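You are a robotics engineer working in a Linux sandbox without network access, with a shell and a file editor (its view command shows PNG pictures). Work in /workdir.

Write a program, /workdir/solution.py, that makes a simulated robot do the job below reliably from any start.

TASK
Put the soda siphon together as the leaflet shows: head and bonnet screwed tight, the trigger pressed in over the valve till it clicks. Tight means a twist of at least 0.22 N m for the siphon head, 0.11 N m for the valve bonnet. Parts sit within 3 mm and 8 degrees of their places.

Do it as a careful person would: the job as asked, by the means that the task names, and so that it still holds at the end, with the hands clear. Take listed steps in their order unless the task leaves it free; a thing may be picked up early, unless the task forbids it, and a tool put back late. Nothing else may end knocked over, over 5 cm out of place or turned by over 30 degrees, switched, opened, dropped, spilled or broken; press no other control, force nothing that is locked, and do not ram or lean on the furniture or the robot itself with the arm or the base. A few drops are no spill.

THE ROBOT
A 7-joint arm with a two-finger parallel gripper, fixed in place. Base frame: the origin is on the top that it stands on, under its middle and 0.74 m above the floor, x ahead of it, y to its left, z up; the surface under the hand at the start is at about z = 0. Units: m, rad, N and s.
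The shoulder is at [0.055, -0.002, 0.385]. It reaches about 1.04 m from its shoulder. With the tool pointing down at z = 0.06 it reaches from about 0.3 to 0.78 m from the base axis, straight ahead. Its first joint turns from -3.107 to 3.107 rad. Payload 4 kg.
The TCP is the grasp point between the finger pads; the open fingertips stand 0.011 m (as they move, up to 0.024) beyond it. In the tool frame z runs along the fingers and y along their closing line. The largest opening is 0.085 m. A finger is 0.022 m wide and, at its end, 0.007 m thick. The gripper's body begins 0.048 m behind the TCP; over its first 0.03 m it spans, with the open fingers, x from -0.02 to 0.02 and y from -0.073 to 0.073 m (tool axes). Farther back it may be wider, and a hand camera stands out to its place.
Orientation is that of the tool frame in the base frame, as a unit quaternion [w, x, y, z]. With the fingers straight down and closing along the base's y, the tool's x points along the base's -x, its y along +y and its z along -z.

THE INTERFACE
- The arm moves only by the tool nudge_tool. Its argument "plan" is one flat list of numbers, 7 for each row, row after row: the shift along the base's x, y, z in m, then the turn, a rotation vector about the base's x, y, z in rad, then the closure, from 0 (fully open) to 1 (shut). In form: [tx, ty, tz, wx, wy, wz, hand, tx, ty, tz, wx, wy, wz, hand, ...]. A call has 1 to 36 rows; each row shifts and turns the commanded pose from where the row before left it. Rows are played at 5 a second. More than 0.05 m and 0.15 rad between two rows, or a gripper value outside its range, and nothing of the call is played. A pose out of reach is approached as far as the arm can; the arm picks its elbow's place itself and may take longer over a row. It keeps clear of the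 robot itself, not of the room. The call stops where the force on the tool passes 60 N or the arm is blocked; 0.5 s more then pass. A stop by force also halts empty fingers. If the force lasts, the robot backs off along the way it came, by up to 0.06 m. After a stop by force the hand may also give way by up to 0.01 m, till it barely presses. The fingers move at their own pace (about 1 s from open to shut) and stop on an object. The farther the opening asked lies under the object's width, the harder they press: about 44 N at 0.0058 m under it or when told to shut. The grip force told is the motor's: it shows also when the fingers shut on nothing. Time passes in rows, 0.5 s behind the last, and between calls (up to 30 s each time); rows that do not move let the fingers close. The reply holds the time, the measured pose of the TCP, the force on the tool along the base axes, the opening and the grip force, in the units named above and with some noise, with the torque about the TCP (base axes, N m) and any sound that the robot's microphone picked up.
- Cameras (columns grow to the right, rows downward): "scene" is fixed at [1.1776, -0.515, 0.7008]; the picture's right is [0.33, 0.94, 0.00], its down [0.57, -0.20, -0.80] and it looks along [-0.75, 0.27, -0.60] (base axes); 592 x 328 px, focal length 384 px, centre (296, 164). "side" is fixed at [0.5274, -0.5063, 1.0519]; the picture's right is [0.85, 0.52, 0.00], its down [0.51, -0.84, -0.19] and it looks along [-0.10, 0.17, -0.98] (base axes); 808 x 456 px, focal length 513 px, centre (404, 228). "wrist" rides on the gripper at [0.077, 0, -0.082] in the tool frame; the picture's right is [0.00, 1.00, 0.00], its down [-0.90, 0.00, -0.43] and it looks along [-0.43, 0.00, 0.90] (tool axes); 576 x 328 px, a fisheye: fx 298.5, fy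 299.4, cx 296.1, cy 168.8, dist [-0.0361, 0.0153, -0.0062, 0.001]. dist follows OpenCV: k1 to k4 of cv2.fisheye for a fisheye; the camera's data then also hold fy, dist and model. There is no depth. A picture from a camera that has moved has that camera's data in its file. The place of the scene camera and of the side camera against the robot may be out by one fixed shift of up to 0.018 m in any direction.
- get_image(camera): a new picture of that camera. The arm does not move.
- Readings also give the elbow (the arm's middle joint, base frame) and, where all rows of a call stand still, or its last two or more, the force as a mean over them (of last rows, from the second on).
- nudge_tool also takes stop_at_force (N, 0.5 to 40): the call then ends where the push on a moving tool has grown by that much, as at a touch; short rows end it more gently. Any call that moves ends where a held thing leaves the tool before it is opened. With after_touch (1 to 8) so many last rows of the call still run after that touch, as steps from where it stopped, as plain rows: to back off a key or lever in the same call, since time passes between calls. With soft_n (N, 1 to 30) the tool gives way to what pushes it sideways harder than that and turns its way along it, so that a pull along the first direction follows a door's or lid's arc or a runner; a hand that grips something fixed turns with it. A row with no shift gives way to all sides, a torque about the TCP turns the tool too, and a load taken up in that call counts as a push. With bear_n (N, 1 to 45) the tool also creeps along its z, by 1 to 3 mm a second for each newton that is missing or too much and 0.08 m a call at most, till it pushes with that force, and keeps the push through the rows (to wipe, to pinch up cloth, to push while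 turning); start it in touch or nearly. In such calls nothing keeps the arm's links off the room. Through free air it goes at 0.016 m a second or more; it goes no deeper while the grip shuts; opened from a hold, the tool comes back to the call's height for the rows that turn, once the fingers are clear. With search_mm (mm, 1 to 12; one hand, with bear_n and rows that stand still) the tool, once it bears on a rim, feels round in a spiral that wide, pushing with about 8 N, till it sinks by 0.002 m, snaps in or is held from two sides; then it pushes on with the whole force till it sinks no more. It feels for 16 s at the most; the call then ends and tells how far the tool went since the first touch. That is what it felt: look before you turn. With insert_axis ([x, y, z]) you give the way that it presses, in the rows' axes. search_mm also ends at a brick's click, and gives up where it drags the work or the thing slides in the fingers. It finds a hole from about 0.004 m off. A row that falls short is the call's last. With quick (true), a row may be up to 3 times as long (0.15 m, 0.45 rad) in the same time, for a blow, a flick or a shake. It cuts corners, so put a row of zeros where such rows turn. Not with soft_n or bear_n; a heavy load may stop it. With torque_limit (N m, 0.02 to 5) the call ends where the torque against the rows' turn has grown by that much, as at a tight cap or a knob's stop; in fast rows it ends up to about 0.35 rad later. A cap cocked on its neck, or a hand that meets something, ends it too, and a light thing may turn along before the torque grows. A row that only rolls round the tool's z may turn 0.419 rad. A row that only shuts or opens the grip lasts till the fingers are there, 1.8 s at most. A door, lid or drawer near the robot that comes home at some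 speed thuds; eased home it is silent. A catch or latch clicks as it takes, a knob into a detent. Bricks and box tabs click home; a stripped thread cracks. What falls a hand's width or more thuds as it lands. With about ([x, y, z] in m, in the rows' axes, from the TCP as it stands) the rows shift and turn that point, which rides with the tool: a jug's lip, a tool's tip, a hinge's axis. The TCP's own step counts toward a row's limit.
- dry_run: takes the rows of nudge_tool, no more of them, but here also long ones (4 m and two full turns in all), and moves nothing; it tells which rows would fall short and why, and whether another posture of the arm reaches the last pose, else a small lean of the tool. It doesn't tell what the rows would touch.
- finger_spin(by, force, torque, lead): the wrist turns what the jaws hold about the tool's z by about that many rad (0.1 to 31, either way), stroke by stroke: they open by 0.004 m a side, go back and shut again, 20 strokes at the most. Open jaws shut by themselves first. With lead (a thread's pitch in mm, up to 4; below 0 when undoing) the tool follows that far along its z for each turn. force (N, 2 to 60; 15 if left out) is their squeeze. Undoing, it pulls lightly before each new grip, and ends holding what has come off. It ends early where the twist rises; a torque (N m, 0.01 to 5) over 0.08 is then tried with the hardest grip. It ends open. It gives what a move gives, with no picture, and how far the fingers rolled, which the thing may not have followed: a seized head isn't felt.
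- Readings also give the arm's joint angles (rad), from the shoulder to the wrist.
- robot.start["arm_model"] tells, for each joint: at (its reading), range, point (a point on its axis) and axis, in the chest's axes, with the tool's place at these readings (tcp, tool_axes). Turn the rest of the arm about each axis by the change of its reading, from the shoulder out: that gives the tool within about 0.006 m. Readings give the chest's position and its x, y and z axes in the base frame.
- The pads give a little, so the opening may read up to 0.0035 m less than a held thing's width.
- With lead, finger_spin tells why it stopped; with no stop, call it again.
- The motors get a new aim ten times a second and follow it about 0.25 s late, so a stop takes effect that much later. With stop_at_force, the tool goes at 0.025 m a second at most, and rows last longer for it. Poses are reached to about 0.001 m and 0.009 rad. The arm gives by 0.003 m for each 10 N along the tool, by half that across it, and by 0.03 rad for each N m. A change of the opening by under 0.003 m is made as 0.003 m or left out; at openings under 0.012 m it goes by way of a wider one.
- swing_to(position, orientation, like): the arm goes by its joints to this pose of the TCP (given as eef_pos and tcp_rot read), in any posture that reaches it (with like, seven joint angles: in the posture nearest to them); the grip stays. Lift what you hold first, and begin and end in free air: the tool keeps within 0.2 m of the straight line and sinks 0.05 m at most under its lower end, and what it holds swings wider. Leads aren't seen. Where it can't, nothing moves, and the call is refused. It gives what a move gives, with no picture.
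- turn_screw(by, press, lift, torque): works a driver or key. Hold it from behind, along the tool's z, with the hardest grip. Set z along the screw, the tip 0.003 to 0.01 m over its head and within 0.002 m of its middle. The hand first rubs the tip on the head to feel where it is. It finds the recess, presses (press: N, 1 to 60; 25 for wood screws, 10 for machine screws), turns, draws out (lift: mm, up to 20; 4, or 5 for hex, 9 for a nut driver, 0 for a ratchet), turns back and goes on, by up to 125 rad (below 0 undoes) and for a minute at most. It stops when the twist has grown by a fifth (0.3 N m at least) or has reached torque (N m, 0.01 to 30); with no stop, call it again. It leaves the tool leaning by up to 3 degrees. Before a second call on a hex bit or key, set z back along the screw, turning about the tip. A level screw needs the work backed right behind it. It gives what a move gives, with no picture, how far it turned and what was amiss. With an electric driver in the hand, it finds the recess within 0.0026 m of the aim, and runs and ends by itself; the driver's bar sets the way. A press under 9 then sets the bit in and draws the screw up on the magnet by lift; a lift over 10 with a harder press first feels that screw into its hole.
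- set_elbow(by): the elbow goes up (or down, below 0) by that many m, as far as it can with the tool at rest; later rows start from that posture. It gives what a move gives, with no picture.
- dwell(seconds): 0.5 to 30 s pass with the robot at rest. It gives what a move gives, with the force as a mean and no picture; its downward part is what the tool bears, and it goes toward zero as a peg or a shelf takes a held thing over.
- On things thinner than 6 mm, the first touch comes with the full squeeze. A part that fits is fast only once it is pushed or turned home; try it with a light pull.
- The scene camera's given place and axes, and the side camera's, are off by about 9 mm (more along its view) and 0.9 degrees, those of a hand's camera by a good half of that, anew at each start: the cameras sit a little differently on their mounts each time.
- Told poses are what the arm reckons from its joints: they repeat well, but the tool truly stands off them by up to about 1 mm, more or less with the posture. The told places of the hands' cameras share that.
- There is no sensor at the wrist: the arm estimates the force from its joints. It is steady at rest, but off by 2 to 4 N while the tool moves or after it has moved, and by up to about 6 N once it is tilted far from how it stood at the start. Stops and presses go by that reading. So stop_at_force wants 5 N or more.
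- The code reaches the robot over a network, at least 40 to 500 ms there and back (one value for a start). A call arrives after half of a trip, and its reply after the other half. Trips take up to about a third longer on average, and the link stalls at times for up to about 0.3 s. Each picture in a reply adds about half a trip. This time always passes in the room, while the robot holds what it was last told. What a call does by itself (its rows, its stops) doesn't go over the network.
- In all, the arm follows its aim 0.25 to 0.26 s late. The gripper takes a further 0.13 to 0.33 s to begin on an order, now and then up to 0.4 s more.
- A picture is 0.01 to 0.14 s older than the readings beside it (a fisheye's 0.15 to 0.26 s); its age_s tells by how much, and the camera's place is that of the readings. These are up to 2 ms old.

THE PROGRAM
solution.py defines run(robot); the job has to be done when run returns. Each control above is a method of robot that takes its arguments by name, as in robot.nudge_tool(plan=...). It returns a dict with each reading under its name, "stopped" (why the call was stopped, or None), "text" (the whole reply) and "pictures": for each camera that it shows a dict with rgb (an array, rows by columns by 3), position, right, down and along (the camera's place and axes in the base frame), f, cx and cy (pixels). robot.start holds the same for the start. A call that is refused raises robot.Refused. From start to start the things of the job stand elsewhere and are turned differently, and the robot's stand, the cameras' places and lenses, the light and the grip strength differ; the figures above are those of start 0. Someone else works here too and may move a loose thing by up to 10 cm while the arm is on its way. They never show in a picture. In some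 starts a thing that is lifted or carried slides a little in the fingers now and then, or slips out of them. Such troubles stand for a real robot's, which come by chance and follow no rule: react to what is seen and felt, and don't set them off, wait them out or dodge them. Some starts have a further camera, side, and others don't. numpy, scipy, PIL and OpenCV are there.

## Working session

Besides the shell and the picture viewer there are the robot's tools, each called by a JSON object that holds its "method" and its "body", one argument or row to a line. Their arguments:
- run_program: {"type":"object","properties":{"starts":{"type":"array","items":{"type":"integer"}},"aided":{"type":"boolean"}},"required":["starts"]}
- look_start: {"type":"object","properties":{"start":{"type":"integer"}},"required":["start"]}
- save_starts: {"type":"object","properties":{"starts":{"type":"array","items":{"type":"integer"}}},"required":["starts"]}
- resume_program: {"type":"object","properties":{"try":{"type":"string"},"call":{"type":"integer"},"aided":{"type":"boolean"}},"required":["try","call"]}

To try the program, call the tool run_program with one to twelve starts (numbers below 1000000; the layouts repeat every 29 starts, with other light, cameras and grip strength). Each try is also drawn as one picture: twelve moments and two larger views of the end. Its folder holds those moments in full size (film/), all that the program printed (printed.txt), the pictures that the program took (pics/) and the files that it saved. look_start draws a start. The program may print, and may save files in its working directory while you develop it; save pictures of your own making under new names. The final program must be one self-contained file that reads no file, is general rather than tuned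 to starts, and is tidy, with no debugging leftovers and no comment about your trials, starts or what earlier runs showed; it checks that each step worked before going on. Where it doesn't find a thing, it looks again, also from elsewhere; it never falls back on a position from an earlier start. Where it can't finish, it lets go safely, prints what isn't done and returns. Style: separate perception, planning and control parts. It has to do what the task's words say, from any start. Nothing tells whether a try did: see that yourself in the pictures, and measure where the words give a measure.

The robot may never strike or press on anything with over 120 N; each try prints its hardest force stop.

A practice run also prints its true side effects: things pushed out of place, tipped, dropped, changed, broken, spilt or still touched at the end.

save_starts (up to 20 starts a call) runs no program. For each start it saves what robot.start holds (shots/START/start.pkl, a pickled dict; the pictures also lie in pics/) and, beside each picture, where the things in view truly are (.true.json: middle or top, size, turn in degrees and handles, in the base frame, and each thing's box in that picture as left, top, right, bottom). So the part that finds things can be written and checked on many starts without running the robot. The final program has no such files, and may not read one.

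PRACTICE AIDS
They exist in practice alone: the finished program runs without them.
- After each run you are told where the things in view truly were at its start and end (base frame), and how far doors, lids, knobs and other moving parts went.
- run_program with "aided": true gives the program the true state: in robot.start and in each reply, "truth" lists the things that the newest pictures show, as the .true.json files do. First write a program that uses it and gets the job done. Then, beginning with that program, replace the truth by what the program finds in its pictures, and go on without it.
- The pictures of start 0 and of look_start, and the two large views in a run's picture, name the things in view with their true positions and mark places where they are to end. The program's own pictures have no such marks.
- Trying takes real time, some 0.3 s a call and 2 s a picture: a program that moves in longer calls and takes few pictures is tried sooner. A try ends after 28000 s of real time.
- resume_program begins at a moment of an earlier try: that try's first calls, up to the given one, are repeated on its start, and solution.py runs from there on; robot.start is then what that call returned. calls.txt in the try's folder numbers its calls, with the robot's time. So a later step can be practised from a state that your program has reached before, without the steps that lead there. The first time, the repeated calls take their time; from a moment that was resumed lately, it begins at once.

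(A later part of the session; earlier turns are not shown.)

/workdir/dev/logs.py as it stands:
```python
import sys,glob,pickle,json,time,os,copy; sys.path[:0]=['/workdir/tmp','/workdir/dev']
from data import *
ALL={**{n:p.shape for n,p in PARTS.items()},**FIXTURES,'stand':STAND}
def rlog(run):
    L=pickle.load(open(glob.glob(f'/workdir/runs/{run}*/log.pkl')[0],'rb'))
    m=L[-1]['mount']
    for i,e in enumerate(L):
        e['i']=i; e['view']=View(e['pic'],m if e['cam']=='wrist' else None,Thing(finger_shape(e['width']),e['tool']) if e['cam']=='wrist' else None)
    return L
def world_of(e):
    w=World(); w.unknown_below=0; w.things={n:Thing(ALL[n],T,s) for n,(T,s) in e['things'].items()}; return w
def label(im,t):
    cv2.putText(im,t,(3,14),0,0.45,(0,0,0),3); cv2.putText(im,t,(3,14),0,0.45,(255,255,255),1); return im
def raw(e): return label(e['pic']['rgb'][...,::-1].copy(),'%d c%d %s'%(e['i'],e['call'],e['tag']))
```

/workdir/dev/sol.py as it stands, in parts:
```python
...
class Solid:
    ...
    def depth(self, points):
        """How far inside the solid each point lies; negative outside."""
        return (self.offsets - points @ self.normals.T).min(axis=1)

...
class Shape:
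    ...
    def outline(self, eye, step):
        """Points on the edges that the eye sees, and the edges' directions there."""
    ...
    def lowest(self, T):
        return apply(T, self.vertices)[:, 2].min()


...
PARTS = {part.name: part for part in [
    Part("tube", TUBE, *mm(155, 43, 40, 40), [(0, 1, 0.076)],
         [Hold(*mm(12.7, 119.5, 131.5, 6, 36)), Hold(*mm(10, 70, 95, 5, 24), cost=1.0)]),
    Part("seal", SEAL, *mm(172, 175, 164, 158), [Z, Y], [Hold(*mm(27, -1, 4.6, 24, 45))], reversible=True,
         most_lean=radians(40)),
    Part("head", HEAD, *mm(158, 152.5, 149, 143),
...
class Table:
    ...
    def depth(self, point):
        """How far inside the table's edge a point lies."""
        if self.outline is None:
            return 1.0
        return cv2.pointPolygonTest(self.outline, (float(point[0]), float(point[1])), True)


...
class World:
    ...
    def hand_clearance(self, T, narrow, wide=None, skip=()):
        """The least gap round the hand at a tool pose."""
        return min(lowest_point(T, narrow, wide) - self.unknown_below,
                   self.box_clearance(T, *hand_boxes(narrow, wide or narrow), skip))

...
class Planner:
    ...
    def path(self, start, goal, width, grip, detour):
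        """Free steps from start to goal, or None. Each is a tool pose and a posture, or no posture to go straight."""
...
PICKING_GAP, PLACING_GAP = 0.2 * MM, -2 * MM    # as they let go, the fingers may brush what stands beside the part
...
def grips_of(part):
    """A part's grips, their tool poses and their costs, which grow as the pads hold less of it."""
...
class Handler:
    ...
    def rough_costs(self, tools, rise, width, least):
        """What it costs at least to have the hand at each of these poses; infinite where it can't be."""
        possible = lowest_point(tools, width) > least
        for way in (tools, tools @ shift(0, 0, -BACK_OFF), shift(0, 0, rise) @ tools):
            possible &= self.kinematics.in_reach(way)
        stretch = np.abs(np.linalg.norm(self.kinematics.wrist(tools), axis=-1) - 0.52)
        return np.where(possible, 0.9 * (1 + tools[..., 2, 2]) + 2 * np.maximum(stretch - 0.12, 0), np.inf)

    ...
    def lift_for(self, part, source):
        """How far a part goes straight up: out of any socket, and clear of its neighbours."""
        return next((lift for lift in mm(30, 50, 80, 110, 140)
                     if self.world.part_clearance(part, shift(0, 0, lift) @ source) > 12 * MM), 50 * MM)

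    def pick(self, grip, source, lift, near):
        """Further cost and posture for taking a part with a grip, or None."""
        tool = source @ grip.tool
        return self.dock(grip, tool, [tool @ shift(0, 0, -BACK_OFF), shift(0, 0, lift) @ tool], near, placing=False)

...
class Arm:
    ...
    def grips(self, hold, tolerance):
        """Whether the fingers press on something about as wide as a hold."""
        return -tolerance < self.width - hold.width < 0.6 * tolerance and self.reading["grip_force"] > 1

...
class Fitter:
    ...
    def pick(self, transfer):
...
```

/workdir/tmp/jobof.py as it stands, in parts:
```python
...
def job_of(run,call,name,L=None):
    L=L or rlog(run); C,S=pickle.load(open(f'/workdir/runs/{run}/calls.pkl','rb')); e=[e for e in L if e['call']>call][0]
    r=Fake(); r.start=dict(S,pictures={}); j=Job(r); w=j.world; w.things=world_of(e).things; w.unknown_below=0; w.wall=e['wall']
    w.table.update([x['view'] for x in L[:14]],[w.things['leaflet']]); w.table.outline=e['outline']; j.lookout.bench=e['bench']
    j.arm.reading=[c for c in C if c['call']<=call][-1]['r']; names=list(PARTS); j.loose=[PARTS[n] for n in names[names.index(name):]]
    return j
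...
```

```bash
cd /workdir && cat src/d1_planning.py
```

```text
# ----------------------------------------------------------------------------------------------
# Planning
# ----------------------------------------------------------------------------------------------

class Kinematics:
    """The arm's joints: forward from the robot's own model, inverse from a plain 7-joint arm."""

    SHOULDER = np.array([0.06, 0.0, 0.385])
    UPPER_ARM, FOREARM, HAND = 0.4208, 0.3143, 0.3095
    SWIVELS = (0.0, 0.35, -0.35, 0.7, -0.7)
    SPARE = np.array([0.15, 0.15, 0.15, 0.07, 0.15, 0.12, 0.15])

    def __init__(self, start):
        model = start["arm_model"]
        chest = pose(np.transpose(start["chest axes"]), start["chest position"])
        self.zero, self.limits = np.array(model["at"]), np.array(model["range"])
        self.points = apply(chest, model["point"])
        self.axes = unit(np.array(model["axis"]) @ chest[:3, :3].T)
        self.tool = chest @ pose(np.transpose(model["tool_axes"]), model["tcp"])

    def forward(self, q):
        """The tool's pose, and a point on each joint's axis and that axis."""
        T, points, axes = np.eye(4), np.empty((7, 3)), np.empty((7, 3))
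        for i, (point, axis) in enumerate(zip(self.points, self.axes)):
            points[i], axes[i] = apply(T, point), T[:3, :3] @ axis
            joint = turn(axis, q[i] - self.zero[i])
            joint[:3, 3] = point - joint[:3, :3] @ point
            T = T @ joint
        return T @ self.tool, points, axes

    def solve(self, T, q):
        """The joints near q that bring the tool to a pose, or as near to it as they can."""
        low, high = self.limits[:, 0] + self.SPARE / 2, self.limits[:, 1] - self.SPARE / 2
        low[3] = 0.3
        for _ in range(25):
            now, points, axes = self.forward(q)
            error = np.r_[T[:3, 3] - now[:3, 3], 0.3 * rotvec_between(now, T)]
            if np.abs(error).max() < 0.5 * MM:
                break
            J = np.vstack([np.cross(axes, now[:3, 3] - points).T, 0.3 * axes.T])
            step = J.T @ np.linalg.solve(J @ J.T + 4e-4 * np.eye(6), error)
            q = np.clip(q + step * min(1, 0.3 / np.abs(step).max()), low, high)
        return q

    def wrist(self, T):
        """Where each of these tool poses needs the wrist, seen from the shoulder."""
        return T[..., :3, 3] - self.HAND * T[..., :3, 2] - self.SHOULDER

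    def in_reach(self, T):
        wrist = self.wrist(T)
        span = np.linalg.norm(wrist, axis=-1)
        return (span > 0.266) & (span < 0.722) & (np.hypot(wrist[..., 0], wrist[..., 1]) > 0.13)

    def postures(self, T):
        """Elbow-up joint angles for a tool pose, by the elbow's swivel and the wrist's flip."""
        if not self.in_reach(T):
            return {}
        wrist = self.wrist(T)
        span = np.linalg.norm(wrist)
        line = wrist / span
        up = unit(Z - line[2] * line)
        along = (self.UPPER_ARM ** 2 - self.FOREARM ** 2 + span ** 2) / (2 * span)
        found = {}
        for swivel in self.SWIVELS:
            elbow = along * line + sqrt(self.UPPER_ARM ** 2 - along ** 2) * apply(turn(line, swivel), up)
            q1, q2 = atan2(elbow[1], elbow[0]), acos(elbow[2] / self.UPPER_ARM)
            upper = turn(Z, q1) @ turn(Y, q2)
            forearm = (wrist - elbow) @ upper[:3, :3]
            q3, q4 = -atan2(forearm[1], forearm[0]), acos(np.clip(forearm[2] / self.FOREARM, -1, 1))
            W = (upper @ turn(Z, -q3) @ turn(Y, q4)).T @ T @ turn(Z, pi)
            q5, q6, q7 = -atan2(W[1, 2], W[0, 2]), acos(np.clip(W[2, 2], -1, 1)), -atan2(W[2, 1], -W[2, 0])
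            for flip, hand in enumerate([(q5, q6, q7), (wrap(q5 + pi), -q6, wrap(q7 + pi))]):
                q = np.array([q1, q2, q3, q4, *hand])
                if abs(q3) < 1.6 and np.all(np.minimum(q - self.limits[:, 0], self.limits[:, 1] - q) > self.SPARE):
                    found[swivel, flip] = q
        return found

    @staticmethod
    def strain(q):
        """How awkward a posture is: elbow swung out, forearm rolled, arm straight or folded, wrist straight."""
        return 0.5 * abs(q[2]) + 0.25 * abs(q[4]) + 2 * max(0, 0.6 - q[3], q[3] - 2.3) + 3 * max(0, 0.35 - abs(q[5]))


def box_gap(points, middles, halves, enough):
    """The least gap, up to enough, between some points and some boxes; negative where a point is inside."""
    x, y, z = points.T
    for (mx, my, mz), (hx, hy, hz) in zip(middles, halves):
        dx, dy, dz = np.abs(x - mx) - hx, np.abs(y - my) - hy, np.abs(z - mz) - hz
        widest = np.maximum(np.maximum(dx, dy), dz)
        least = widest.min()
        if 0 < least < enough:
            near = widest < enough
            least = sqrt((np.maximum([dx[near], dy[near], dz[near]], 0) ** 2).sum(axis=0).min())
        enough = min(enough, least)
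    return enough


def lowest_point(tools, narrow, wide=None, margin=6 * MM):
    """The height of the hand's lowest point, for each of some tool poses, with a margin under all but the fingers."""
    middles, halves = hand_boxes(narrow, wide or narrow)
    heights = tools[..., 2, 3, None] + tools[..., 2, :3] @ middles.T - np.abs(tools[..., 2, :3]) @ halves.T
    heights[..., -len(HAND_BODY):] -= margin
    return heights.min(axis=-1)


class World:
    """What is known to stand where."""

    def __init__(self):
        self.things = {"stand": Thing(STAND, np.eye(4), 8 * MM)}
        self.doubtful = []      # names and things that the arm keeps clear of while a part is sought
        self.table, self.wall = Table(), None
        self.unknown_below = 0.3

    def forget(self, name):
        """Takes out a part that is no longer seen, though it may still be there."""
        if name in self.things:
            self.doubtful.append((name, self.things.pop(name)))

    def box_clearance(self, T, middles, halves, skip=(), enough=0.06):
        """The least gap between some boxes, given in the frame T, and the things and the wall."""
        back, least = inverse(T), enough
        extent = np.linalg.norm(np.abs(middles) + halves, axis=1).max() + enough
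        for name, thing in [*self.things.items(), *self.doubtful]:
            if name in skip or np.linalg.norm(thing.middle - T[:3, 3]) > thing.shape.radius + extent:
                continue
            local = back @ thing.pose
            rough = np.linalg.norm(np.maximum(np.abs(apply(local, thing.shape.middle) - middles) - halves, 0), axis=1)
            near = rough - thing.shape.radius - thing.slack < least
            if near.any():
                points = apply(local, thing.shape.points)
                least = box_gap(points, middles[near], halves[near], least + thing.slack) - thing.slack
        if self.wall is not None:
            normal, offset = self.wall
            least = min(least, offset - (apply(T, middles) @ normal + halves @ np.abs(normal @ T[:3, :3])).max())
        return least

    def hand_clearance(self, T, narrow, wide=None, skip=()):
        """The least gap round the hand at a tool pose."""
        return min(lowest_point(T, narrow, wide) - self.unknown_below,
                   self.box_clearance(T, *hand_boxes(narrow, wide or narrow), skip))

    def part_clearance(self, part, T):
        """The least gap round a part at a pose."""
        shape = part.shape
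        return min(shape.lowest(T), self.box_clearance(T, shape.middle[None], shape.half[None], (part.name,)))

    def arm_clearance(self, joints):
        """The least gap round the forearm, from the points on the joints' axes."""
        elbow, wrist = joints[3], joints[5]
        forearm = pose(axes_along(wrist - elbow), (elbow + wrist) / 2)
        half = np.array([[0.05, 0.05, np.linalg.norm(wrist - elbow) / 2 + 0.05]])
        return min(wrist[2] - 0.07, self.box_clearance(forearm, np.zeros((1, 3)), half, skip=("stand",)))

    def room_at(self, spot, part):
        """How far, up to 0.1 m, anything but a part stands from a spot on the table."""
        return self.box_clearance(shift(*spot[:2], 0), np.zeros((1, 3)), np.array([[0, 0, 0.2]]), (part.name,), 0.1)

    def openness(self, spot, part):
        """How good a spot is for a part: with room round it, away from the table's edge and well within reach."""
        return (self.room_at(spot, part) + 0.7 * min(self.table.depth(spot), 0.13) - 0.5 * abs(hypot(*spot[:2]) - 0.52)
                + 0.5 * min(distance(spot[:2], self.things["bottle"].middle[:2]), 0.2))

    def blocks_view(self, eye, target, skip=()):
        return any(thing.hides(target[None], eye)[0] for name, thing in self.things.items() if name not in skip)


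class Planner:
    """Finds postures, ways through free air and places to look from."""

    MARGIN, CRUISE = 15 * MM, 0.12
    JOINT_WEIGHTS = np.array([1, 1, 0.7, 0.7, 0.5, 0.5, 0.25])

    def __init__(self, kinematics, world):
        self.kinematics, self.world = kinematics, world
        self.random = np.random.default_rng(0)

    def effort(self, q, other):
        return float(np.abs(q - other) @ self.JOINT_WEIGHTS)

    def posture(self, poses, near):
        """Cost and joints of the best posture for the first pose from which the others are reached."""
        choices = [self.kinematics.postures(T) for T in poses]
        ranked = []
        for key, q in choices[0].items():
            if all(key in other and np.abs(other[key] - q).max() < 1.0 for other in choices[1:]):
                strain = max(self.kinematics.strain(choice[key]) for choice in choices)
                ranked.append((strain + 0.2 * self.effort(q, near), key))
        for cost, key in sorted(ranked):
            if all(self.world.arm_clearance(self.kinematics.forward(choice[key])[1]) > self.MARGIN
                   for choice in (choices[0], choices[-1])):
                return cost, choices[0][key]
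        return None

    def tool_clearance(self, T, width, grip):
        """The least gap round the hand and what it holds."""
        gap = self.world.hand_clearance(T, width)
        return min(gap, self.world.part_clearance(grip.part, T @ inverse(grip.tool))) if grip else gap

    def clearance(self, q, width, grip):
        T, joints, _ = self.kinematics.forward(q)
        return min(self.tool_clearance(T, width, grip), self.world.arm_clearance(joints))

    def is_free(self, a, b, width, grip, ends):
        """Whether the straight way between two postures keeps its margin; less will do near the ends."""
        reach = np.abs(b - a) @ [0.8, 0.8, 0.5, 0.6, 0.35, 0.35, 0.12] + 1e-9
        t = 0.0
        while t <= 1:
            q = a + t * (b - a)
            gap = self.clearance(q, width, grip)
            if gap < min([self.MARGIN] + [room - 2 * MM + 0.03 * self.effort(q, end) for end, room in ends]):
                return False
            t += max(gap, 10 * MM) / reach
        return True

    def raised(self, q, height, aside=(0, 0)):
        """The posture that has the tool at a height, if it is lower."""
        T = self.kinematics.forward(q)[0]
        return self.kinematics.solve(shift(*aside, height - T[2, 3]) @ T, q) if height > T[2, 3] + 0.01 else q

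    def halfway(self, a, b):
        """A posture between two others that has the tool on the straight line."""
        A, B, T = (self.kinematics.forward(q)[0] for q in (a, b, (a + b) / 2))
        return self.kinematics.solve(pose(T[:3, :3], (A + B)[:3, 3] / 2), (a + b) / 2)

    def exposure(self, way):
        """How far a way carries a part high up or near the table's edge, whence it could fall to the floor."""
        total = 0
        for a, b in zip(way, way[1:]):
            places = [self.kinematics.forward(a + t * (b - a))[0][:3, 3] for t in (0.15, 0.5, 0.85)]
            odds = [np.exp(-max(0, self.world.table.depth(place)) / (0.4 * abs(place[2]) + 0.02)) for place in places]
            total += (np.mean(odds) + 0.05) * (self.effort(a, b) + 0.1)
        return total

    def ways(self, start, goal, carrying, detour):
        """Lists of postures from start to goal, the better ones first."""
        heights = [] if detour else np.arange(self.CRUISE, 0.6, 0.05)
        ups, downs = ([self.raised(q, height) for height in heights] for q in (start, goal))
        if carrying:
            ups, downs = ({id(q): q for q in postures}.values() for postures in (ups, downs))
            yield from sorted(([start, up, *via, down, goal] for up, down in itertools.product(ups, downs)
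                               for via in ([], [self.halfway(up, down)])), key=self.exposure)
        else:
            yield from ([start, up, down, goal] for up, down in zip(ups, downs))
        for spread in (0.04, 0.07, 0.1, 0.13):
            yield from sorted((self.roundabout(start, goal, spread) for _ in range(50)), key=self.exposure)

    def roundabout(self, start, goal, spread):
        """A way that leaves the direct one at random, by about this much."""
        up, down = (self.raised(q, self.random.uniform(self.CRUISE, 0.45), self.random.normal(0, spread, 2))
                    for q in (start, goal))
        via = (up + down) / 2 + self.random.normal(0, 3 * spread, 7) - [0, 2 * spread, 0, 0, 0, 0, 0]
        return [start, up, np.clip(via, *(self.kinematics.limits + [0.2, -0.2]).T), down, goal]

    def path(self, start, goal, width, grip, detour):
        """Free steps from start to goal, or None. Each is a tool pose and a posture, or no posture to go straight."""
        ends = [(q, self.clearance(q, width, grip)) for q in (start, goal)]

        @cache
        def steps(a, b, upright):
            a, b, forward = np.array(a), np.array(b), self.kinematics.forward
            if self.is_free(a, b, width, grip, ends):
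                return [(forward(q)[0], q) for q in self.swings(a, b)]
            if upright and self.is_line_free(forward(a)[0], forward(b)[0], width, grip):
                return [(forward(b)[0], None)]
            return None

        for way in self.ways(start, goal, grip is not None, detour):
            legs = [(tuple(way[i]), tuple(way[i + 1]), i in (0, len(way) - 2)) for i in range(len(way) - 1)]
            if all(steps(*leg) is not None for leg in legs):
                return [step for leg in legs for step in steps(*leg)]
        return None

    def is_line_free(self, A, B, width, grip):
        """Whether the hand may go straight from one pose to another."""
        poses = [shift(t * (B - A)[:3, 3]) @ turned(A, t * rotvec_between(A, B)) for t in np.linspace(0, 1, 30)]
        gaps = [self.tool_clearance(T, width, grip) for T in poses]
        least = min(self.MARGIN, gaps[0], gaps[-1]) - 2 * MM
        return self.kinematics.in_reach(np.array(poses)).all() and min(gaps) > least

    def swings(self, a, b):
        """The way from one posture to another, in nearly straight steps that end with the wrist bent."""
        if np.abs(b - a).max() < 0.005:
            return []
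        line = np.array([self.kinematics.forward(a + t * (b - a))[0][:3, 3] for t in np.linspace(0, 1, 7)])
        straight = (segment_distance(line, line[0], line[-1]).max() < 0.05
                    and line[:, 2].min() > min(line[0, 2], line[-1, 2]) - 0.02)
        if straight and np.abs(b - a)[:6].max() < 1.2 and abs(b[6] - a[6]) < 2.6:
            return [b]
        halt = max((a + t * (b - a) for t in (0.5, 0.3, 0.7)), key=lambda q: min(abs(q[5]), 0.35))
        return self.swings(a, halt) + self.swings(halt, b)

    def viewpoints(self, target, gap, slants, near, width, others=(), skip=()):
        """Tool poses and postures, best first, from which the hand camera sees a point above the fingers.

        Directions unlike the others (unit vectors from the point to earlier viewpoints) are preferred.
        """
        ranked = []
        for slant, azimuth, roll in itertools.product(slants, circle(12), circle(8)):
            toward_eye = sin(slant) * heading(azimuth) + cos(slant) * Z
            eye = target + gap * toward_eye
            camera = pose(axes_along(-toward_eye, heading(azimuth + pi / 2)), eye) @ turn(Z, roll) @ turn(X, -0.14)
            T = camera @ inverse(HAND_CAMERA)
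            if T[2, 2] < -0.55 and self.kinematics.in_reach(T):
                alike = max([toward_eye @ other for other in others], default=0)
                cost = 1 + T[2, 2] + 12 * max(0, alike - 0.72) + 0.5 * abs(slant - slants[0])
                postures = self.kinematics.postures(T).values()
                moves = [self.kinematics.strain(q) + 0.3 * self.effort(q, near) for q in postures]
                if moves:
                    ranked.append((cost + min(moves), len(ranked), T, eye))
        for _, _, T, eye in sorted(ranked):
            if self.world.hand_clearance(T, width) > 2 * self.MARGIN and not self.world.blocks_view(eye, target, skip):
                found = self.posture([T], near)
                if found:
                    yield T, found[1]
```

```bash
cd /workdir && cat > tmp/d59.py <<'EOF'
import sys; sys.path[:0]=['dev','tmp']
from jobof import *
j=job_of(sys.argv[1],int(sys.argv[2]),sys.argv[3]); p=PARTS[sys.argv[3]]; w=j.world
print({n:(t.middle*1e3).round() for n,t in w.things.items()}); print('wall',w.wall, 'outline',w.table.outline.reshape(-1,2).round(2).tolist())
src=w.things[p.name].pose; print(src.round(3), p.shape.lowest(src), 'depth',w.table.depth(src[:3,3]))
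h=j.handler; grips,tools,gc=grips_of(p); lift=h.lift_for(p,src); print('lift',lift)
rc=h.rough_costs(src@tools,lift,p.holds[0].width,PICKING_GAP); print(np.isfinite(rc).sum())
from collections import Counter
c=Counter()
for i in np.flatnonzero(np.isfinite(rc)):
    g=grips[i]; T=src@g.tool
    if not g.is_free: c['notfree']+=1; continue
    gap=w.hand_clearance(T,g.hold.width,g.hold.opening,(p.name,))
    r=h.pick(g,src,lift,j.arm.joints)
    c[(round(np.degrees(g.style[0])),gap>PICKING_GAP,bool(r))]+=1
print(c)
EOF
OMP_NUM_THREADS=1 python tmp/d59.py 039_start59 308 stem
```

```text
{'stand': array([ -7.,  67., 210.]), 'bottle': array([ 500., -140.,   82.]), 'holder': array([ 500., -140.,    7.]), 'leaflet': array([602., 143., 134.]), 'pin board': array([777., -74.,  17.]), 'tube board': array([ 315., -221.,   36.]), 'trigger': array([ 793., -133.,   14.]), 'bonnet': array([ 737., -268.,   11.]), 'spring': array([375., -75.,  12.]), 'tube': array([ 500., -140.,  106.]), 'seal': array([ 499., -141.,  161.]), 'head': array([ 489., -139.,  172.]), 'stem': array([298.,   8.,   5.])}
wall (array([-0.01,  1.  ,  0.  ]), np.float64(0.29679625740933585)) outline [[1.1399999856948853, -0.019999999552965164], [1.1399999856948853, 0.20000000298023224], [1.0399999618530273, 0.30000001192092896], [0.9800000190734863, 0.30000001192092896], [0.25999999046325684, 0.2199999988079071], [0.18000000715255737, 0.20000000298023224], [0.18000000715255737, 0.1899999976158142], [0.09000000357627869, 0.10999999940395355], [-0.14000000059604645, -0.10999999940395355], [-0.14000000059604645, -0.23999999463558197], [-0.14000000059604645, -0.25999999046325684], [-0.14000000059604645, -0.3799999952316284], [0.11999999731779099, -0.3799999952316284], [0.5400000214576721, -0.3799999952316284], [1.1399999856948853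, -0.3799999952316284], [1.1399999856948853, -0.28999999165534973]]
[[-0.98 -0.02 -0.21  0.3 ]
 [-0.21  0.07  0.97 -0.01]
 [ 0.    1.   -0.07  0.01]
 [ 0.    0.    0.    1.  ]] 8.066464163292153e-17 depth 0.2348758116545944
lift 0.03
0
Counter()
```

View /workdir/runs/039_start59/film.png

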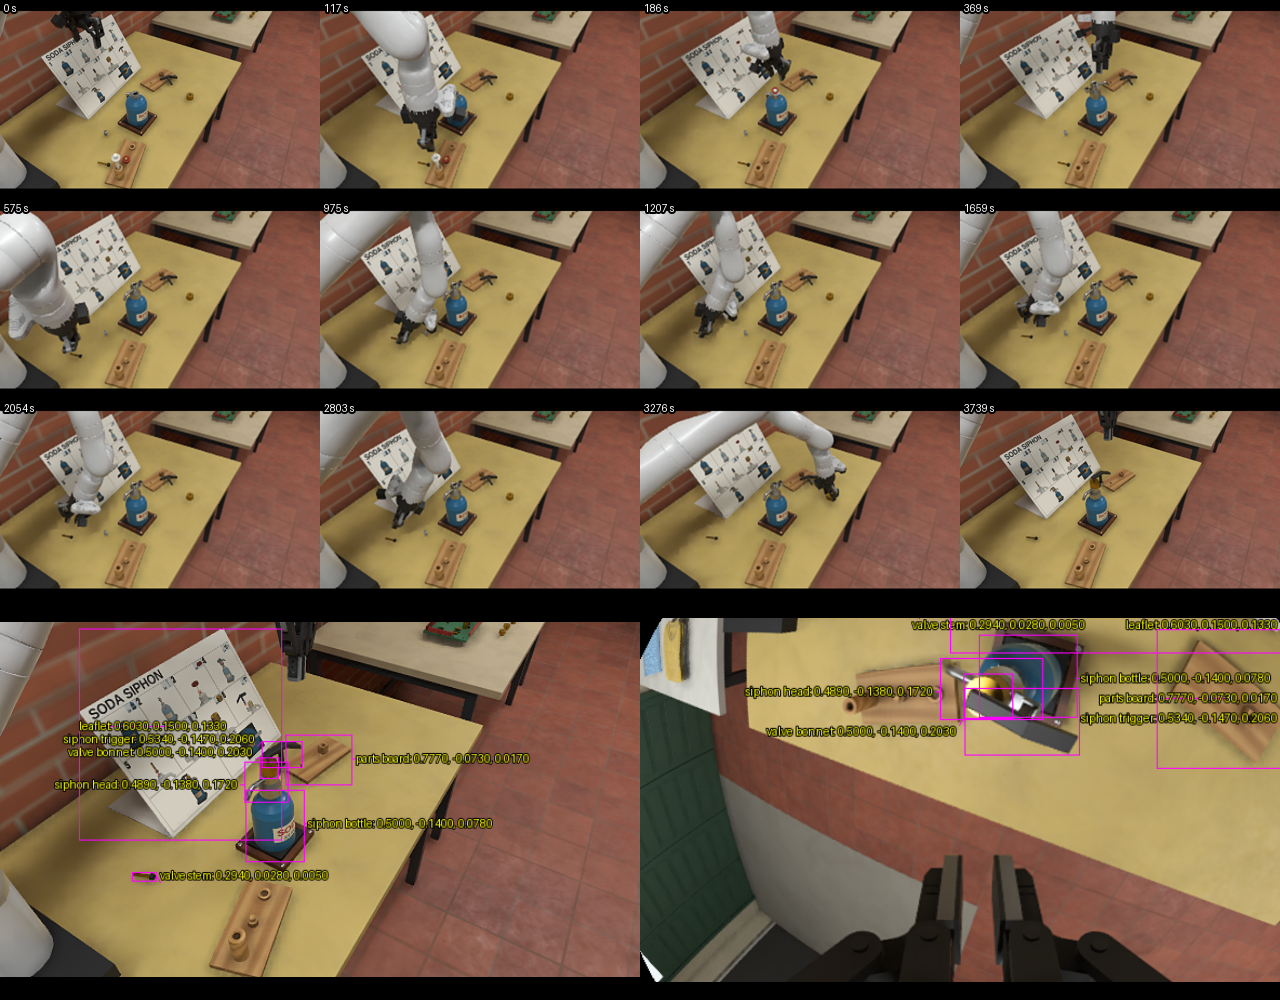

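```bash
cd /workdir && grep -n "" runs/039_start59/trace.txt | awk -F: '/note spring/ && !s {s=1} s' | cut -c1-200 | sed -n 1,90p
```

```text
472:[1379 2894s] note spring q1.61 n2 err[-0.7 -0.2 -0.3] tilt 0/0
473:[1379 2894s] locate spring at [374.3 -75.2  11.7]
474:[1379 2894s] transfer spring a0 back0 up0 tilt0 g0.0 c1.7
475:[1384 2902s] confirm q1.59 err[ 0.5  0.5 -0.3] tilt 0/0
476:[1388 2909s] pick w11.6 f18
477:[1390 2915s] INJECTED drop spring [458.4 -53.9 194.1]
478:[1391 2916s]     insert nudge  [457.9 -53.5 194.2] F [0.1, -1.9, -1.2] tz -0.29 w24.0 ['heard: thud']
479:[1391 2916s] SETBACK in insert it slipped out of the fingers
480:[1396 2928s] note spring q1.06 n2 err[-6.5  6.  -0.2] tilt 90/90
481:[1404 2948s] note spring q1.23 n2 err[ 1.   2.3 -2.6] tilt 126/90
482:[1404 2948s] locate spring at [508.   38.3   3.4]
483:[1404 2948s] transfer spring NONE
484:[1404 2948s] stopover NONE
485:[1404 2948s] dragging NONE
486:[1404 2948s] SETBACK in bring no way was found to take it
487:[1413 2969s] note spring q1.17 n2 err[-1.1 -0.4 -0.2] tilt 90/90
488:[1413 2969s] locate spring at [505.9  35.6   5.8]
489:[1413 2969s] transfer spring NONE
490:[1413 2969s] stopover NONE
491:[1413 2969s] dragging lean0 w26 g0.1 c0.9 by [120.1 -49.7]
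492:[1418 2985s] confirm q0.66 err[-0.3 -0.5 -0.2] tilt 90/90
493:[1421 2990s]     pick nudge stop_a=6 [507.1  27.3  23.2] F [-0.2, -1.0, 1.1] tz -0.18 w35.2 ['stopped in row 7: force']
494:[1424 2994s] pick w26.4 f22
495:[1436 3015s] note spring q1.18 n2 err[-0.7  0.1 -0.2] tilt 90/90
496:[1436 3015s] locate spring at [625.3 -13.9   5.8]
497:[1436 3015s] transfer spring a90 back2 up0 tilt0 g0.1 c2.1
498:[1441 3022s] confirm q1.19 err[-0.8  0.1 -0.2] tilt 90/90
499:[1445 3029s] pick w11.6 f19
500:[1450 3042s] held spring moved [-0.3  0.1 -0.2] rot [-0.1 -0.7  0.3] e0.58 err[-0.1 -0.4 -0.4] tilt 1/0
501:[1450 3042s] drift head [-0.4 -1.4 -0.1]
502:[1452 3043s] held spring moved [-0.2  0.1  0.1] rot [-0.   0.2  0.4] e0.55 err[ 0.3 -0.5  0.6] tilt 0/1
503:[1452 3043s] drift head [-0.1 -1.3 -0.1]
504:[1456 3052s] insert z188.7
505:[1466 3074s] state_of spring askew
506:[1466 3074s] transfer spring a0 back0 up0 tilt0 g0.0 c0.1
507:[1469 3077s] SETBACK in confirm it no longer lies where it was seen
508:[1475 3093s] state_of spring askew
509:[1475 3093s] transfer spring a0 back0 up0 tilt0 g0.0 c0.1
510:[1477 3095s] SETBACK in confirm it no longer lies where it was seen
511:[1483 3110s] state_of spring askew
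512:[1483 3110s] transfer spring a0 back0 up2 tilt0 g0.4 c0.5
513:[1485 3112s] SETBACK in confirm it no longer lies where it was seen
514:[1491 3127s] state_of spring askew
515:[1491 3127s] transfer spring a0 back0 up2 tilt0 g0.4 c0.5
516:[1493 3129s] SETBACK in confirm it no longer lies where it was seen
517:[1499 3145s] state_of spring askew
518:[1499 3145s] transfer spring a0 back0 up0 tilt0 g0.0 c0.5
519:[1501 3147s] SETBACK in confirm it no longer lies where it was seen
520:[1507 3162s] state_of spring askew
521:[1507 3162s] transfer spring a0 back0 up0 tilt0 g0.0 c0.5
522:[1509 3165s] SETBACK in confirm it no longer lies where it was seen
523:[1515 3179s] state_of spring askew
524:[1515 3179s] transfer spring a15 back0 up0 tilt15 g0.4 c0.7
525:[1517 3182s] confirm q-1.00 err[-0.1  0.7 23.7] tilt 0/0
526:[1522 3190s] SETBACK in pick the fingers closed to 10.0 mm on it
527:[1528 3205s] state_of spring askew
528:[1528 3205s] transfer spring a15 back0 up0 tilt15 g0.4 c0.8
529:[1530 3211s] confirm q-1.00 err[-0.1  0.7 23.7] tilt 0/0
530:[1535 3219s] SETBACK in pick the fingers closed to 10.0 mm on it
531:[1541 3237s] state_of spring askew
532:[1541 3237s] transfer spring a45 back0 up0 tilt45 g0.1 c1.4
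533:[1543 3242s] confirm q-1.00 err[-0.1  0.7 23.7] tilt 0/0
534:[1548 3251s] SETBACK in pick the fingers closed to 9.5 mm on it
535:[1555 3265s] note bonnet q1.54 n2 err[ 0.1 -0.3 -0.1] tilt 0/0
536:[1555 3265s] locate bonnet at [ 737.1 -267.3   10.9]
537:[1555 3265s] transfer bonnet a15 back0 up0 tilt15 g0.3 c0.9
538:[1560 3271s] confirm q1.45 err[-0.2 -0.2 -0.1] tilt 0/0
539:[1564 3278s] pick w31.6 f40
540:[1566 3284s] INJECTED drop bonnet [ 630.8 -198.2  216.8]
541:[1567 3286s]     insert nudge  [ 630.9 -198.2  216.8] F [0.6, -0.1, -1.4] tz -0.25 w43.5 ['heard: thud']
542:[1567 3286s] SETBACK in insert it slipped out of the fingers
543:[1572 3297s] note bonnet q1.43 n2 err[ 0.   0.1 -0.1] tilt 180/180
544:[1579 3309s] note bonnet q1.23 n2 err[ 0.4 -0.2  0.6] tilt 180/180
545:[1579 3309s] locate bonnet at [ 655.4 -104.2   11.6]
546:[1579 3309s] transfer bonnet NONE
547:[1579 3309s] stopover up [-0.  1.  0.]
548:[1585 3328s] confirm q1.44 err[ 0.1 -1.4  0.6] tilt 180/180
549:[1589 3335s]     pick nudge  [ 650.4 -116.8   51.9] F [0.3, 0.3, -1.7] tz -0.16 w20.7 ['stopped in row 4: the held thing left the tool']
550:[1589 3335s] SETBACK in pick it slipped out of the fingers
551:[1595 3350s] note bonnet q1.13 n2 err[-0.4  0.5 -0.1] tilt 180/180
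552:[1602 3361s] note bonnet q1.16 n2 err[-1.3  0.1 -0.1] tilt 180/180
553:[1602 3361s] locate bonnet at [ 647.7 -107.9   10.9]
554:[1602 3361s] transfer bonnet NONE
555:[1602 3361s] stopover up [-0.3  1.   0. ]
556:[1608 3384s] confirm q1.50 err[-0.2  0.7 -0.1] tilt 180/180
557:[1612 3391s] pick w31.6 f39
558:[1617 3404s] held bonnet moved [0.2 0.1 0.1] rot [-0.1 -0.6 -0.2] e0.64 err[ 0.5  0.6 -0.6] tilt 89/90
559:[1629 3424s] note bonnet q1.53 n2 err[-0.7 -0.5  0.1] tilt 90/90
560:[1629 3424s] locate bonnet at [ 476.3 -312.5   16.1]
561:[1629 3424s] transfer bonnet a90 back-8 up0 tilt0 g-0.3 c1.4
```

```bash
cd /workdir && cut -c1-200 runs/039_start62/trace.txt | sed -n 1,130p
```

```text
[27 80s] note stem q0.98 n12 err[-0.4 -0.3 -0.3] tilt 0/0
[27 80s] survey mount [3.7 0.8 7.9] err[-0.3 -0.4  3.5] tilt 0/0 missing [] cpu 23
[35 126s] note tube q1.46 n2 err[ 0.4 -0.4 -0.3] tilt 0/0
[35 126s] locate tube at [ 174.4 -206.4   77.7]
[35 126s] transfer tube a15 back0 up0 tilt15 g0.4 c1.4
[38 133s] confirm q1.60 err[ 0.3 -0.1 -0.3] tilt 0/0
[42 143s] pick w12.8 f24
[43 145s] INJECTED drop tube [ 340.6 -224.1  303.5]
[44 147s]     insert nudge  [ 340.3 -224.4  303.6] F [-1.7, 0.1, 0.4] tz 0.14 w24.3 ['heard: thud']
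[44 147s] SETBACK in insert it slipped out of the fingers
[49 165s] note tube q-0.14 n2 -
[54 184s] note tube q0.43 n2 -
[59 201s] note tube q0.55 n2 err[ 167.  -325.3  -56. ] tilt 86/0
[67 218s] note tube q-1.00 n2 -
[67 218s] note tube q-1.00 n1 -
[73 235s] note tube q-1.00 n2 -
[77 242s] note tube q1.13 n2 err[  36.8 -201.2  -56. ] tilt 86/0
[86 264s] note tube q-1.00 n2 -
[86 264s] note tube q-1.00 n1 -
[92 283s] note tube q0.38 n2 -
[97 298s] note tube q0.90 n2 err[-67.6  31.6 -44. ] tilt 86/0
[105 321s] note tube q1.36 n2 err[ 7.3 -0.1 12.1] tilt 83/92
[105 321s] note tube q1.20 n1 err[ 0.9 -7.7  4.7] tilt 85/92
[114 343s] note tube q1.60 n2 err[-0.2  0.1  0.7] tilt 93/92
[114 343s] locate tube at [ 249.8 -281.9   16.7] cpu 11
[114 343s] transfer tube a66 back0 up0 tilt27 g0.2 c1.7
[119 354s] confirm q1.60 err[-0.7 -0.5  0.7] tilt 93/92
[123 363s] pick w12.5 f25
[128 375s] held tube moved [-0.3  0.5 -1.5] rot [-0.  -2.  -0.3] e0.57 err[-1.8 -5.1  1. ] tilt 2/2
[128 375s] drift bottle [-0.2  0.  -0. ]
[130 378s] held tube moved [0.  0.  0.3] rot [ 0.   0.3 -0.1] e0.51 err[-2.  -4.8  0.4] tilt 0/4
[130 378s] drift bottle [ 0.1 -0.2 -0. ]
[132 382s]     insert nudge stop_a=6 [ 492.4 -254.8  294.4] F [-1.8, -2.5, 1.6] tz 0.42 w12.5 ['stopped in row 5: force']
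[133 383s]     insert nudge stop_a=7 [ 492.  -255.   294.6] F [-1.1, -2.7, 1.6] tz 0.67 w12.5 ['stopped in row 3: force']
[134 401s]     insert nudge bear_n=8,search=3 [ 491.7 -257.1  292.3] F [-2.3, -4.4, 8.9] tz 0.2 w12.5 ['the tool went since the first touch: [-0.0001, -0.0019, -0.0021]']
[137 403s] held tube moved [ 0.6 -0.5  1.3] rot [0.2 1.  0.4] e0.52 err[-1.6 -3.6 -1.2] tilt 1/5
[137 403s] drift bottle [-0.  -0.4 -0. ]
[139 406s] held tube moved [-0.8 -0.2 -2. ] rot [ 0.1 -1.9  0. ] e0.60 err[-2.1 -4.5 -1.5] tilt 2/4
[139 406s] drift bottle [-0.6  0.  -0. ]
[141 408s] held tube moved [ 0.7 -0.1  1.4] rot [0.1 1.  0. ] e0.47 err[-1.4 -3.5 -1.5] tilt 1/5
[141 408s] drift bottle [ 0.   0.1 -0. ]
[143 412s]     insert nudge stop_a=6 [ 491.8 -255.9  292.1] F [-1.2, -3.2, 1.9] tz 0.49 w12.5 ['stopped in row 6: force']
[144 413s]     insert nudge stop_a=7 [ 491.7 -255.8  292.1] F [-1.4, -3.6, 1.3] tz 0.38 w12.5 ['stopped in row 3: force']
[145 431s]     insert nudge bear_n=8,search=4 [ 491.2 -256.5  291.5] F [-1.2, -5.6, 11.5] tz 0.4 w12.5 ['the tool went since the first touch: [-0.0004, -0.0005, -0.0007]']
[148 434s] held tube moved [-0.4  0.7 -1. ] rot [-0.1 -1.  -0.4] e0.51 err[-2.2 -4.1 -2.2] tilt 1/3
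[148 434s] drift bottle [-0.4 -0.  -0. ]
[150 436s] held tube moved [ 0.8 -0.3  1.9] rot [0.1 1.7 0.3] e0.50 err[-1.2 -2.5 -2.2] tilt 2/5
[150 436s] drift bottle [-0.3 -0.2 -0. ]
[152 438s] held tube moved [-0.2 -0.  -0.3] rot [ 0.  -0.1  0.1] e0.55 err[-0.9 -2.3 -2.3] tilt 0/3
[152 438s] drift bottle [-0.1  0.  -0. ]
[154 442s]     insert nudge stop_a=6 [ 491.  -255.4  292. ] F [-1.6, -2.8, 1.1] tz 0.5 w12.5 ['stopped in row 6: force']
[155 443s]     insert nudge stop_a=7 [ 490.8 -255.8  291.7] F [-1.4, -3.0, 0.7] tz 0.56 w12.5 ['stopped in row 3: force']
[156 456s]     insert nudge bear_n=8,search=5 [ 491.2 -255.2  211.7] F [-0.6, -4.6, 1.0] tz 0.8 w12.5 []
[157 460s] SETBACK in insert it doesn't go in
[162 470s] held tube moved [ 0.7 -0.1  2. ] rot [0.1 2.  0. ] e0.67 err[-1.4  0.2 -0.5] tilt 84/84
[164 472s] held tube moved [-0.3  0.2 -0.3] rot [ 0.  -0.1 -0.1] e0.65 err[-2.6 -0.1 -0.9] tilt 86/86
[177 504s] note tube q1.62 n2 err[-0.5 -0.2 -0. ] tilt 86/86
[177 504s] locate tube at [ 351.5 -394.2   10. ]
[177 504s] transfer tube a72 back2 up0 tilt14 g0.2 c1.7
[182 518s] confirm q1.63 err[-0.8 -0.4 -0. ] tilt 86/86
[186 527s] pick w12.5 f39
[191 537s] held tube moved [-0.9  0.3 -2. ] rot [-0.  -1.5 -0.1] e0.51 err[-0.7 -2.4 -0.7] tilt 2/0
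[191 537s] drift bottle [ 0.1 -0.  -0. ]
[195 551s] insert z39.8
[200 564s] on_siphon tube q1.14 off [-2.2  0.8  0.6] err[-1.1  0.1  0.3] tilt 1/0
[200 564s] state_of tube home
[208 585s] note seal q1.43 n2 err[ 0.2  0.1 -0.7] tilt 0/0
[208 585s] locate seal at [ 234.2 -204.9   26.3]
[208 585s] transfer seal a0 back0 up0 tilt0 g0.0 c2.2
[213 596s] confirm q1.52 err[ 0.5  0.1 -0.7] tilt 0/0
[217 604s] pick w26.2 f11
[219 610s] INJECTED drop seal [ 405.8 -200.2  166.9]
[220 612s]     insert nudge  [ 405.6 -200.1  166.6] F [-1.0, 0.3, 1.4] tz 0.22 w38.7 ['heard: thud']
[220 612s] SETBACK in insert it slipped out of the fingers
[225 626s] note seal q0.90 n2 err[ 731.4 -131.6   10.5] tilt 90/0
[230 638s] note seal q-1.00 n2 -
[230 638s] note seal q-1.00 n1 -
[234 651s] note seal q0.45 n2 -
[239 671s] note seal q0.83 n2 err[ 0.1 -0.9 -0.7] tilt 0/0
[246 690s] note seal q0.93 n2 err[-0.1 -0.5 -0.7] tilt 0/0
[251 701s] note seal q0.91 n3 err[ 0.1 -0.6 -0.7] tilt 0/0
[251 701s] locate seal at [ 427.1 -213.6    2.3] cpu 6
[251 701s] transfer seal NONE
[251 701s] stopover NONE
[251 701s] dragging lean-10 w27 g0.9 c3.0 by [-30.6  73.9]
[256 718s] confirm q1.04 err[ 0.6 -0.5 -0.7] tilt 0/0
[259 725s]     pick nudge stop_a=6 [ 420.2 -211.8   24.6] F [-0.5, -3.0, 1.3] tz 0.4 w35.5 ['stopped in row 7: force']
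[263 731s] SETBACK in pick the fingers closed to 23.0 mm on it
[274 759s] note seal q0.87 n2 err[ 0.  -0.5 -0.7] tilt 0/0
[279 770s] note seal q0.88 n3 err[ 0.2 -0.6 -0.7] tilt 0/0
[279 770s] locate seal at [ 427.2 -213.6    2.3]
[279 770s] transfer seal NONE
[279 770s] stopover NONE
[279 770s] dragging lean-20 w27 g1.9 c3.2 by [-30.6  73.9]
[283 784s] confirm q1.05 err[ 0.8 -0.5 -0.7] tilt 0/0
[286 791s]     pick nudge stop_a=6 [ 421.8 -213.6   25.3] F [0.1, -0.4, 2.4] tz 0.3 w35.5 ['stopped in row 7: force']
[288 795s]     pick nudge  [ 421.9 -213.6   26.5] F [0.2, -0.8, 1.3] tz 0.24 w31.4 ['stopped in row 1: the held thing left the tool']
[290 799s] SETBACK in pick the fingers closed to 31.4 mm on it
[300 822s] note seal q0.96 n2 err[-0.4  0.6 -0.7] tilt 0/0
[305 833s] note seal q0.92 n3 err[-0.2  0.4 -0.7] tilt 0/0
[305 833s] locate seal at [ 426.8 -213.6    2.3]
[305 833s] transfer seal NONE
[305 833s] stopover NONE
[305 833s] dragging lean-10 w27 g0.9 c3.3 by [-30.6  73.9]
[309 849s] confirm q1.04 err[ 0.8  0.1 -0.7] tilt 0/0
[312 856s]     pick nudge stop_a=6 [ 420.2 -211.8   24.3] F [0.2, -1.2, 1.5] tz 0.15 w35.8 ['stopped in row 7: force']
[316 863s] SETBACK in pick the fingers closed to 19.5 mm on it
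[327 890s] note seal q0.86 n2 err[-0.1  0.1 -0.7] tilt 0/0
[332 901s] note seal q0.88 n3 err[ 0.1 -0.1 -0.7] tilt 0/0
[332 901s] locate seal at [ 427.1 -214.1    2.3]
[332 901s] transfer seal NONE
[332 901s] stopover NONE
[332 901s] dragging lean-20 w27 g1.6 c3.6 by [-30.6  73.9]
[338 927s] confirm q1.06 err[ 0.6  0.  -0.7] tilt 0/0
[341 934s]     pick nudge stop_a=6 [ 421.6 -214.6   25.4] F [0.1, -2.9, 2.3] tz 0.59 w35.8 ['stopped in row 7: force']
[345 941s] SETBACK in pick the fingers closed to 23.0 mm on it
[354 963s] note seal q0.95 n2 err[-0.4  0.1 -0.7] tilt 0/0
[359 974s] note seal q0.92 n3 err[-0.2  0.1 -0.7] tilt 0/0
[359 974s] locate seal at [ 426.8 -214.9    2.3]
[359 974s] transfer seal NONE
[359 974s] stopover NONE
[359 974s] dragging lean32 w27 g2.1 c3.6 by [-40.   0.]
[363 992s] confirm q1.07 err[-0.3  0.3 -0.7] tilt 0/0
[366 999s]     pick nudge stop_a=6 [ 417.8 -214.7   25.5] F [-0.4, -1.7, 2.8] tz 0.55 w36.5 ['stopped in row 7: force']
[370 1006s] SETBACK in pick the fingers closed to 23.0 mm on it
[379 1023s] note seal q0.85 n2 err[-0.3  0.  -0.7] tilt 0/0
[384 1036s] note seal q0.95 n3 err[-0.5 -0.2 -0.7] tilt 0/0
[384 1036s] note spring q-1.00 n2 -
[384 1036s] locate seal at [ 426.5 -215.2    2.3]
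[384 1036s] transfer seal NONE
```

```bash
cd /workdir && cut -c1-200 runs/039_start59/trace.txt | sed -n 28,60p; echo ...; cut -c1-200 runs/039_start59/trace.txt | sed -n 561,590p
```

```text
[98 234s] confirm q1.62 err[ 0.2 -0.7  0.6] tilt 99/100 yaw 71/71
[102 242s]     pick nudge  [583.2 -48.2  61.1] F [-0.2, -1.9, -0.8] tz -0.13 w29.9 ['stopped in row 4: the held thing left the tool']
[102 242s] SETBACK in pick it slipped out of the fingers
[107 253s] note head q1.65 n2 err[ 0.3 -1.   0.6] tilt 99/100 yaw 77/78
[114 267s] note head q1.64 n2 err[ 0.1 -0.5  0.6] tilt 99/100 yaw 77/78
[114 267s] locate head at [591.1 -36.5  16.6]
[114 267s] transfer head a90 back-8 up0 tilt10 g-0.3 c2.1
[119 275s] confirm q1.64 err[-0.  -0.7  0.6] tilt 99/100 yaw 77/78
[123 282s] pick w40.5 f39
[124 285s] INJECTED drop head [573.4 -43.4 220.2]
[125 286s]     insert nudge  [573.5 -43.3 220.2] F [-0.4, -1.3, -1.1] tz -0.05 w54.1 ['heard: thud']
[125 286s] SETBACK in insert it slipped out of the fingers
[129 296s] note head q1.53 n2 err[0.2 0.3 0.6] tilt 99/100 yaw -14/-15
[137 314s] note head q1.35 n2 err[0.6 0.1 0.6] tilt 99/100 yaw -14/-15
[137 314s] locate head at [432.6  10.1  16.6]
[137 314s] transfer head a90 back-4 up0 tilt17 g-0.2 c2.7
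[143 331s] confirm q1.23 err[-0.4 -0.1  0.6] tilt 99/100 yaw -14/-15
[147 338s] pick w41.7 f33
[151 348s] held head moved [0.5 0.2 0.5] rot [ 0.3  0.2 -0.3] e0.52 err[-0.3 -0.3 -0.5] tilt 0/1 yaw -24/-23
[151 348s] drift bottle [ 0.  -0.3  0.1]
[155 356s] insert z148.4
[161 369s] on_siphon head q1.37 off [-0.5 -0.4  4.9] err[-0.2  0.5 -1.1] tilt 1/0 yaw -21/-23
[161 369s] state_of head set on
[168 390s]     aim_head nudge torque=0.6 [ 499.1 -140.5  215.5] F [-0.4, -0.9, -1.7] tz -0.07 w32.0 []
[169 392s] aim_head by 152
[176 406s]     screw_head nudge bear_n=6,torque=0.45 [ 500.  -140.3  204.8] F [-0.9, -1.4, 6.4] tz 0.02 w32.0 []
[183 422s]     screw_head nudge bear_n=6,torque=0.45 [ 500.  -140.3  203.5] F [-0.4, 0.6, 5.2] tz -0.1 w32.0 []
[190 438s]     screw_head nudge bear_n=6,torque=0.45 [ 499.9 -140.6  202.8] F [-1.5, -0.4, 6.3] tz 0.04 w32.0 []
[197 454s]     screw_head nudge bear_n=6,torque=0.45 [ 499.5 -140.5  202.1] F [-0.3, -1.2, 6.1] tz 0.01 w32.0 []
[204 471s]     screw_head nudge bear_n=6,torque=0.45 [ 499.9 -140.3  200.5] F [0.9, -0.6, 6.2] tz 0.06 w32.0 []
[211 488s]     screw_head nudge bear_n=6,torque=0.45 [ 500.  -140.8  199.9] F [-1.9, 0.4, 4.6] tz -0.07 w32.0 []
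[218 502s]     screw_head nudge bear_n=6,torque=0.45 [ 499.  -140.6  198.9] F [0.0, -0.8, 0.3] tz -0.31 w30.8 ['stopped in row 13: torque']
[219 504s]     screw_head nudge torque=0.6 [ 499.2 -140.3  198.9] F [0.7, -0.9, -0.2] tz -0.07 w31.3 ['stopped in row 4: torque']
...
[1629 3424s] transfer bonnet a90 back-8 up0 tilt0 g-0.3 c1.4
[1634 3431s] confirm q1.56 err[-0.4 -0.4  0.1] tilt 90/90
[1638 3438s] pick w31.3 f39
[1643 3448s] held bonnet moved [-0.4  0.5  1.5] rot [0.5 0.  0.2] e0.85 err[ 0.1  0.7 -0.8] tilt 0/0
[1643 3448s] drift head [0.5 0.8 0. ]
[1647 3457s] insert z195.0
[1654 3471s] refit_head err[-0.  -0.  -0.2] tilt 0/0 yaw 172/172
[1654 3471s] on_siphon bonnet q1.43 off [ 0.1 -0.   3.5] err[-0.1 -0.2  0.4] tilt 1/0
[1654 3471s] state_of bonnet set on
[1660 3485s]     screw_bonnet nudge bear_n=6,torque=0.45 [ 499.8 -140.4  224. ] F [-3.2, -0.2, 8.3] tz -0.26 w32.0 []
[1661 3522s]     screw_bonnet finge by=8,force=15,torque=0.18,lead=1 [ 499.7 -140.3  222.6] F [-0.6, -0.7, -1.3] tz -0.23 w47.9 ['fingers rolled: 7.994']
[1662 3576s]     screw_bonnet finge by=8,force=15,torque=0.18,lead=1 [ 500.1 -140.6  221.2] F [-0.1, -0.6, -1.0] tz -0.14 w47.9 ['fingers rolled: 7.435', 'stopped: the twist at the wrist rose to the t
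[1663 3588s]     screw_bonnet finge by=8,force=15,torque=0.18,lead=1 [ 500.3 -140.6  221.3] F [-0.2, -1.0, -1.9] tz -0.11 w47.9 ['fingers rolled: 0.035', 'stopped: the twist at the wrist rose to the t
[1669 3597s] refit_head err[ 0.2  0.2 -0.2] tilt 0/0 yaw 167/168
[1669 3597s] on_siphon bonnet q1.46 off [ 0.1  0.1 -0.3] err[ 0.  -0.4 -0.4] tilt 1/0
[1669 3597s] state_of bonnet home
[1676 3611s] note trigger q1.26 n2 err[ 0.9 -1.2 -0.1] tilt 70/69 yaw 151/151
[1676 3611s] locate trigger at [ 792.9 -133.2   12.9]
[1676 3611s] transfer trigger NONE
[1676 3611s] stopover up [0. 1. 0.] cpu 5
[1682 3631s] confirm q1.40 err[ 1.1 -0.7 -0.1] tilt 70/69 yaw 152/151
[1686 3638s] pick w8.0 f40
[1688 3646s] INJECTED drop trigger [ 605.  -257.2   77. ]
[1689 3647s] SETBACK in lay_down it slipped out of the fingers
[1694 3658s] note trigger q1.39 n2 err[-0.9 -1.6 -0.5] tilt 90/90 yaw 61/62
[1701 3677s] note trigger q1.42 n2 err[-0.8 -1.5 -0.5] tilt 90/90 yaw 62/62
[1701 3677s] locate trigger at [ 568.2 -226.5    6.5]
[1701 3677s] transfer trigger a80 back4 up0 tilt10 g0.2 c2.6
[1706 3688s] confirm q1.51 err[-1.  -1.4 -0.5] tilt 90/90 yaw 62/62
[1710 3695s] pick w8.0 f40
```

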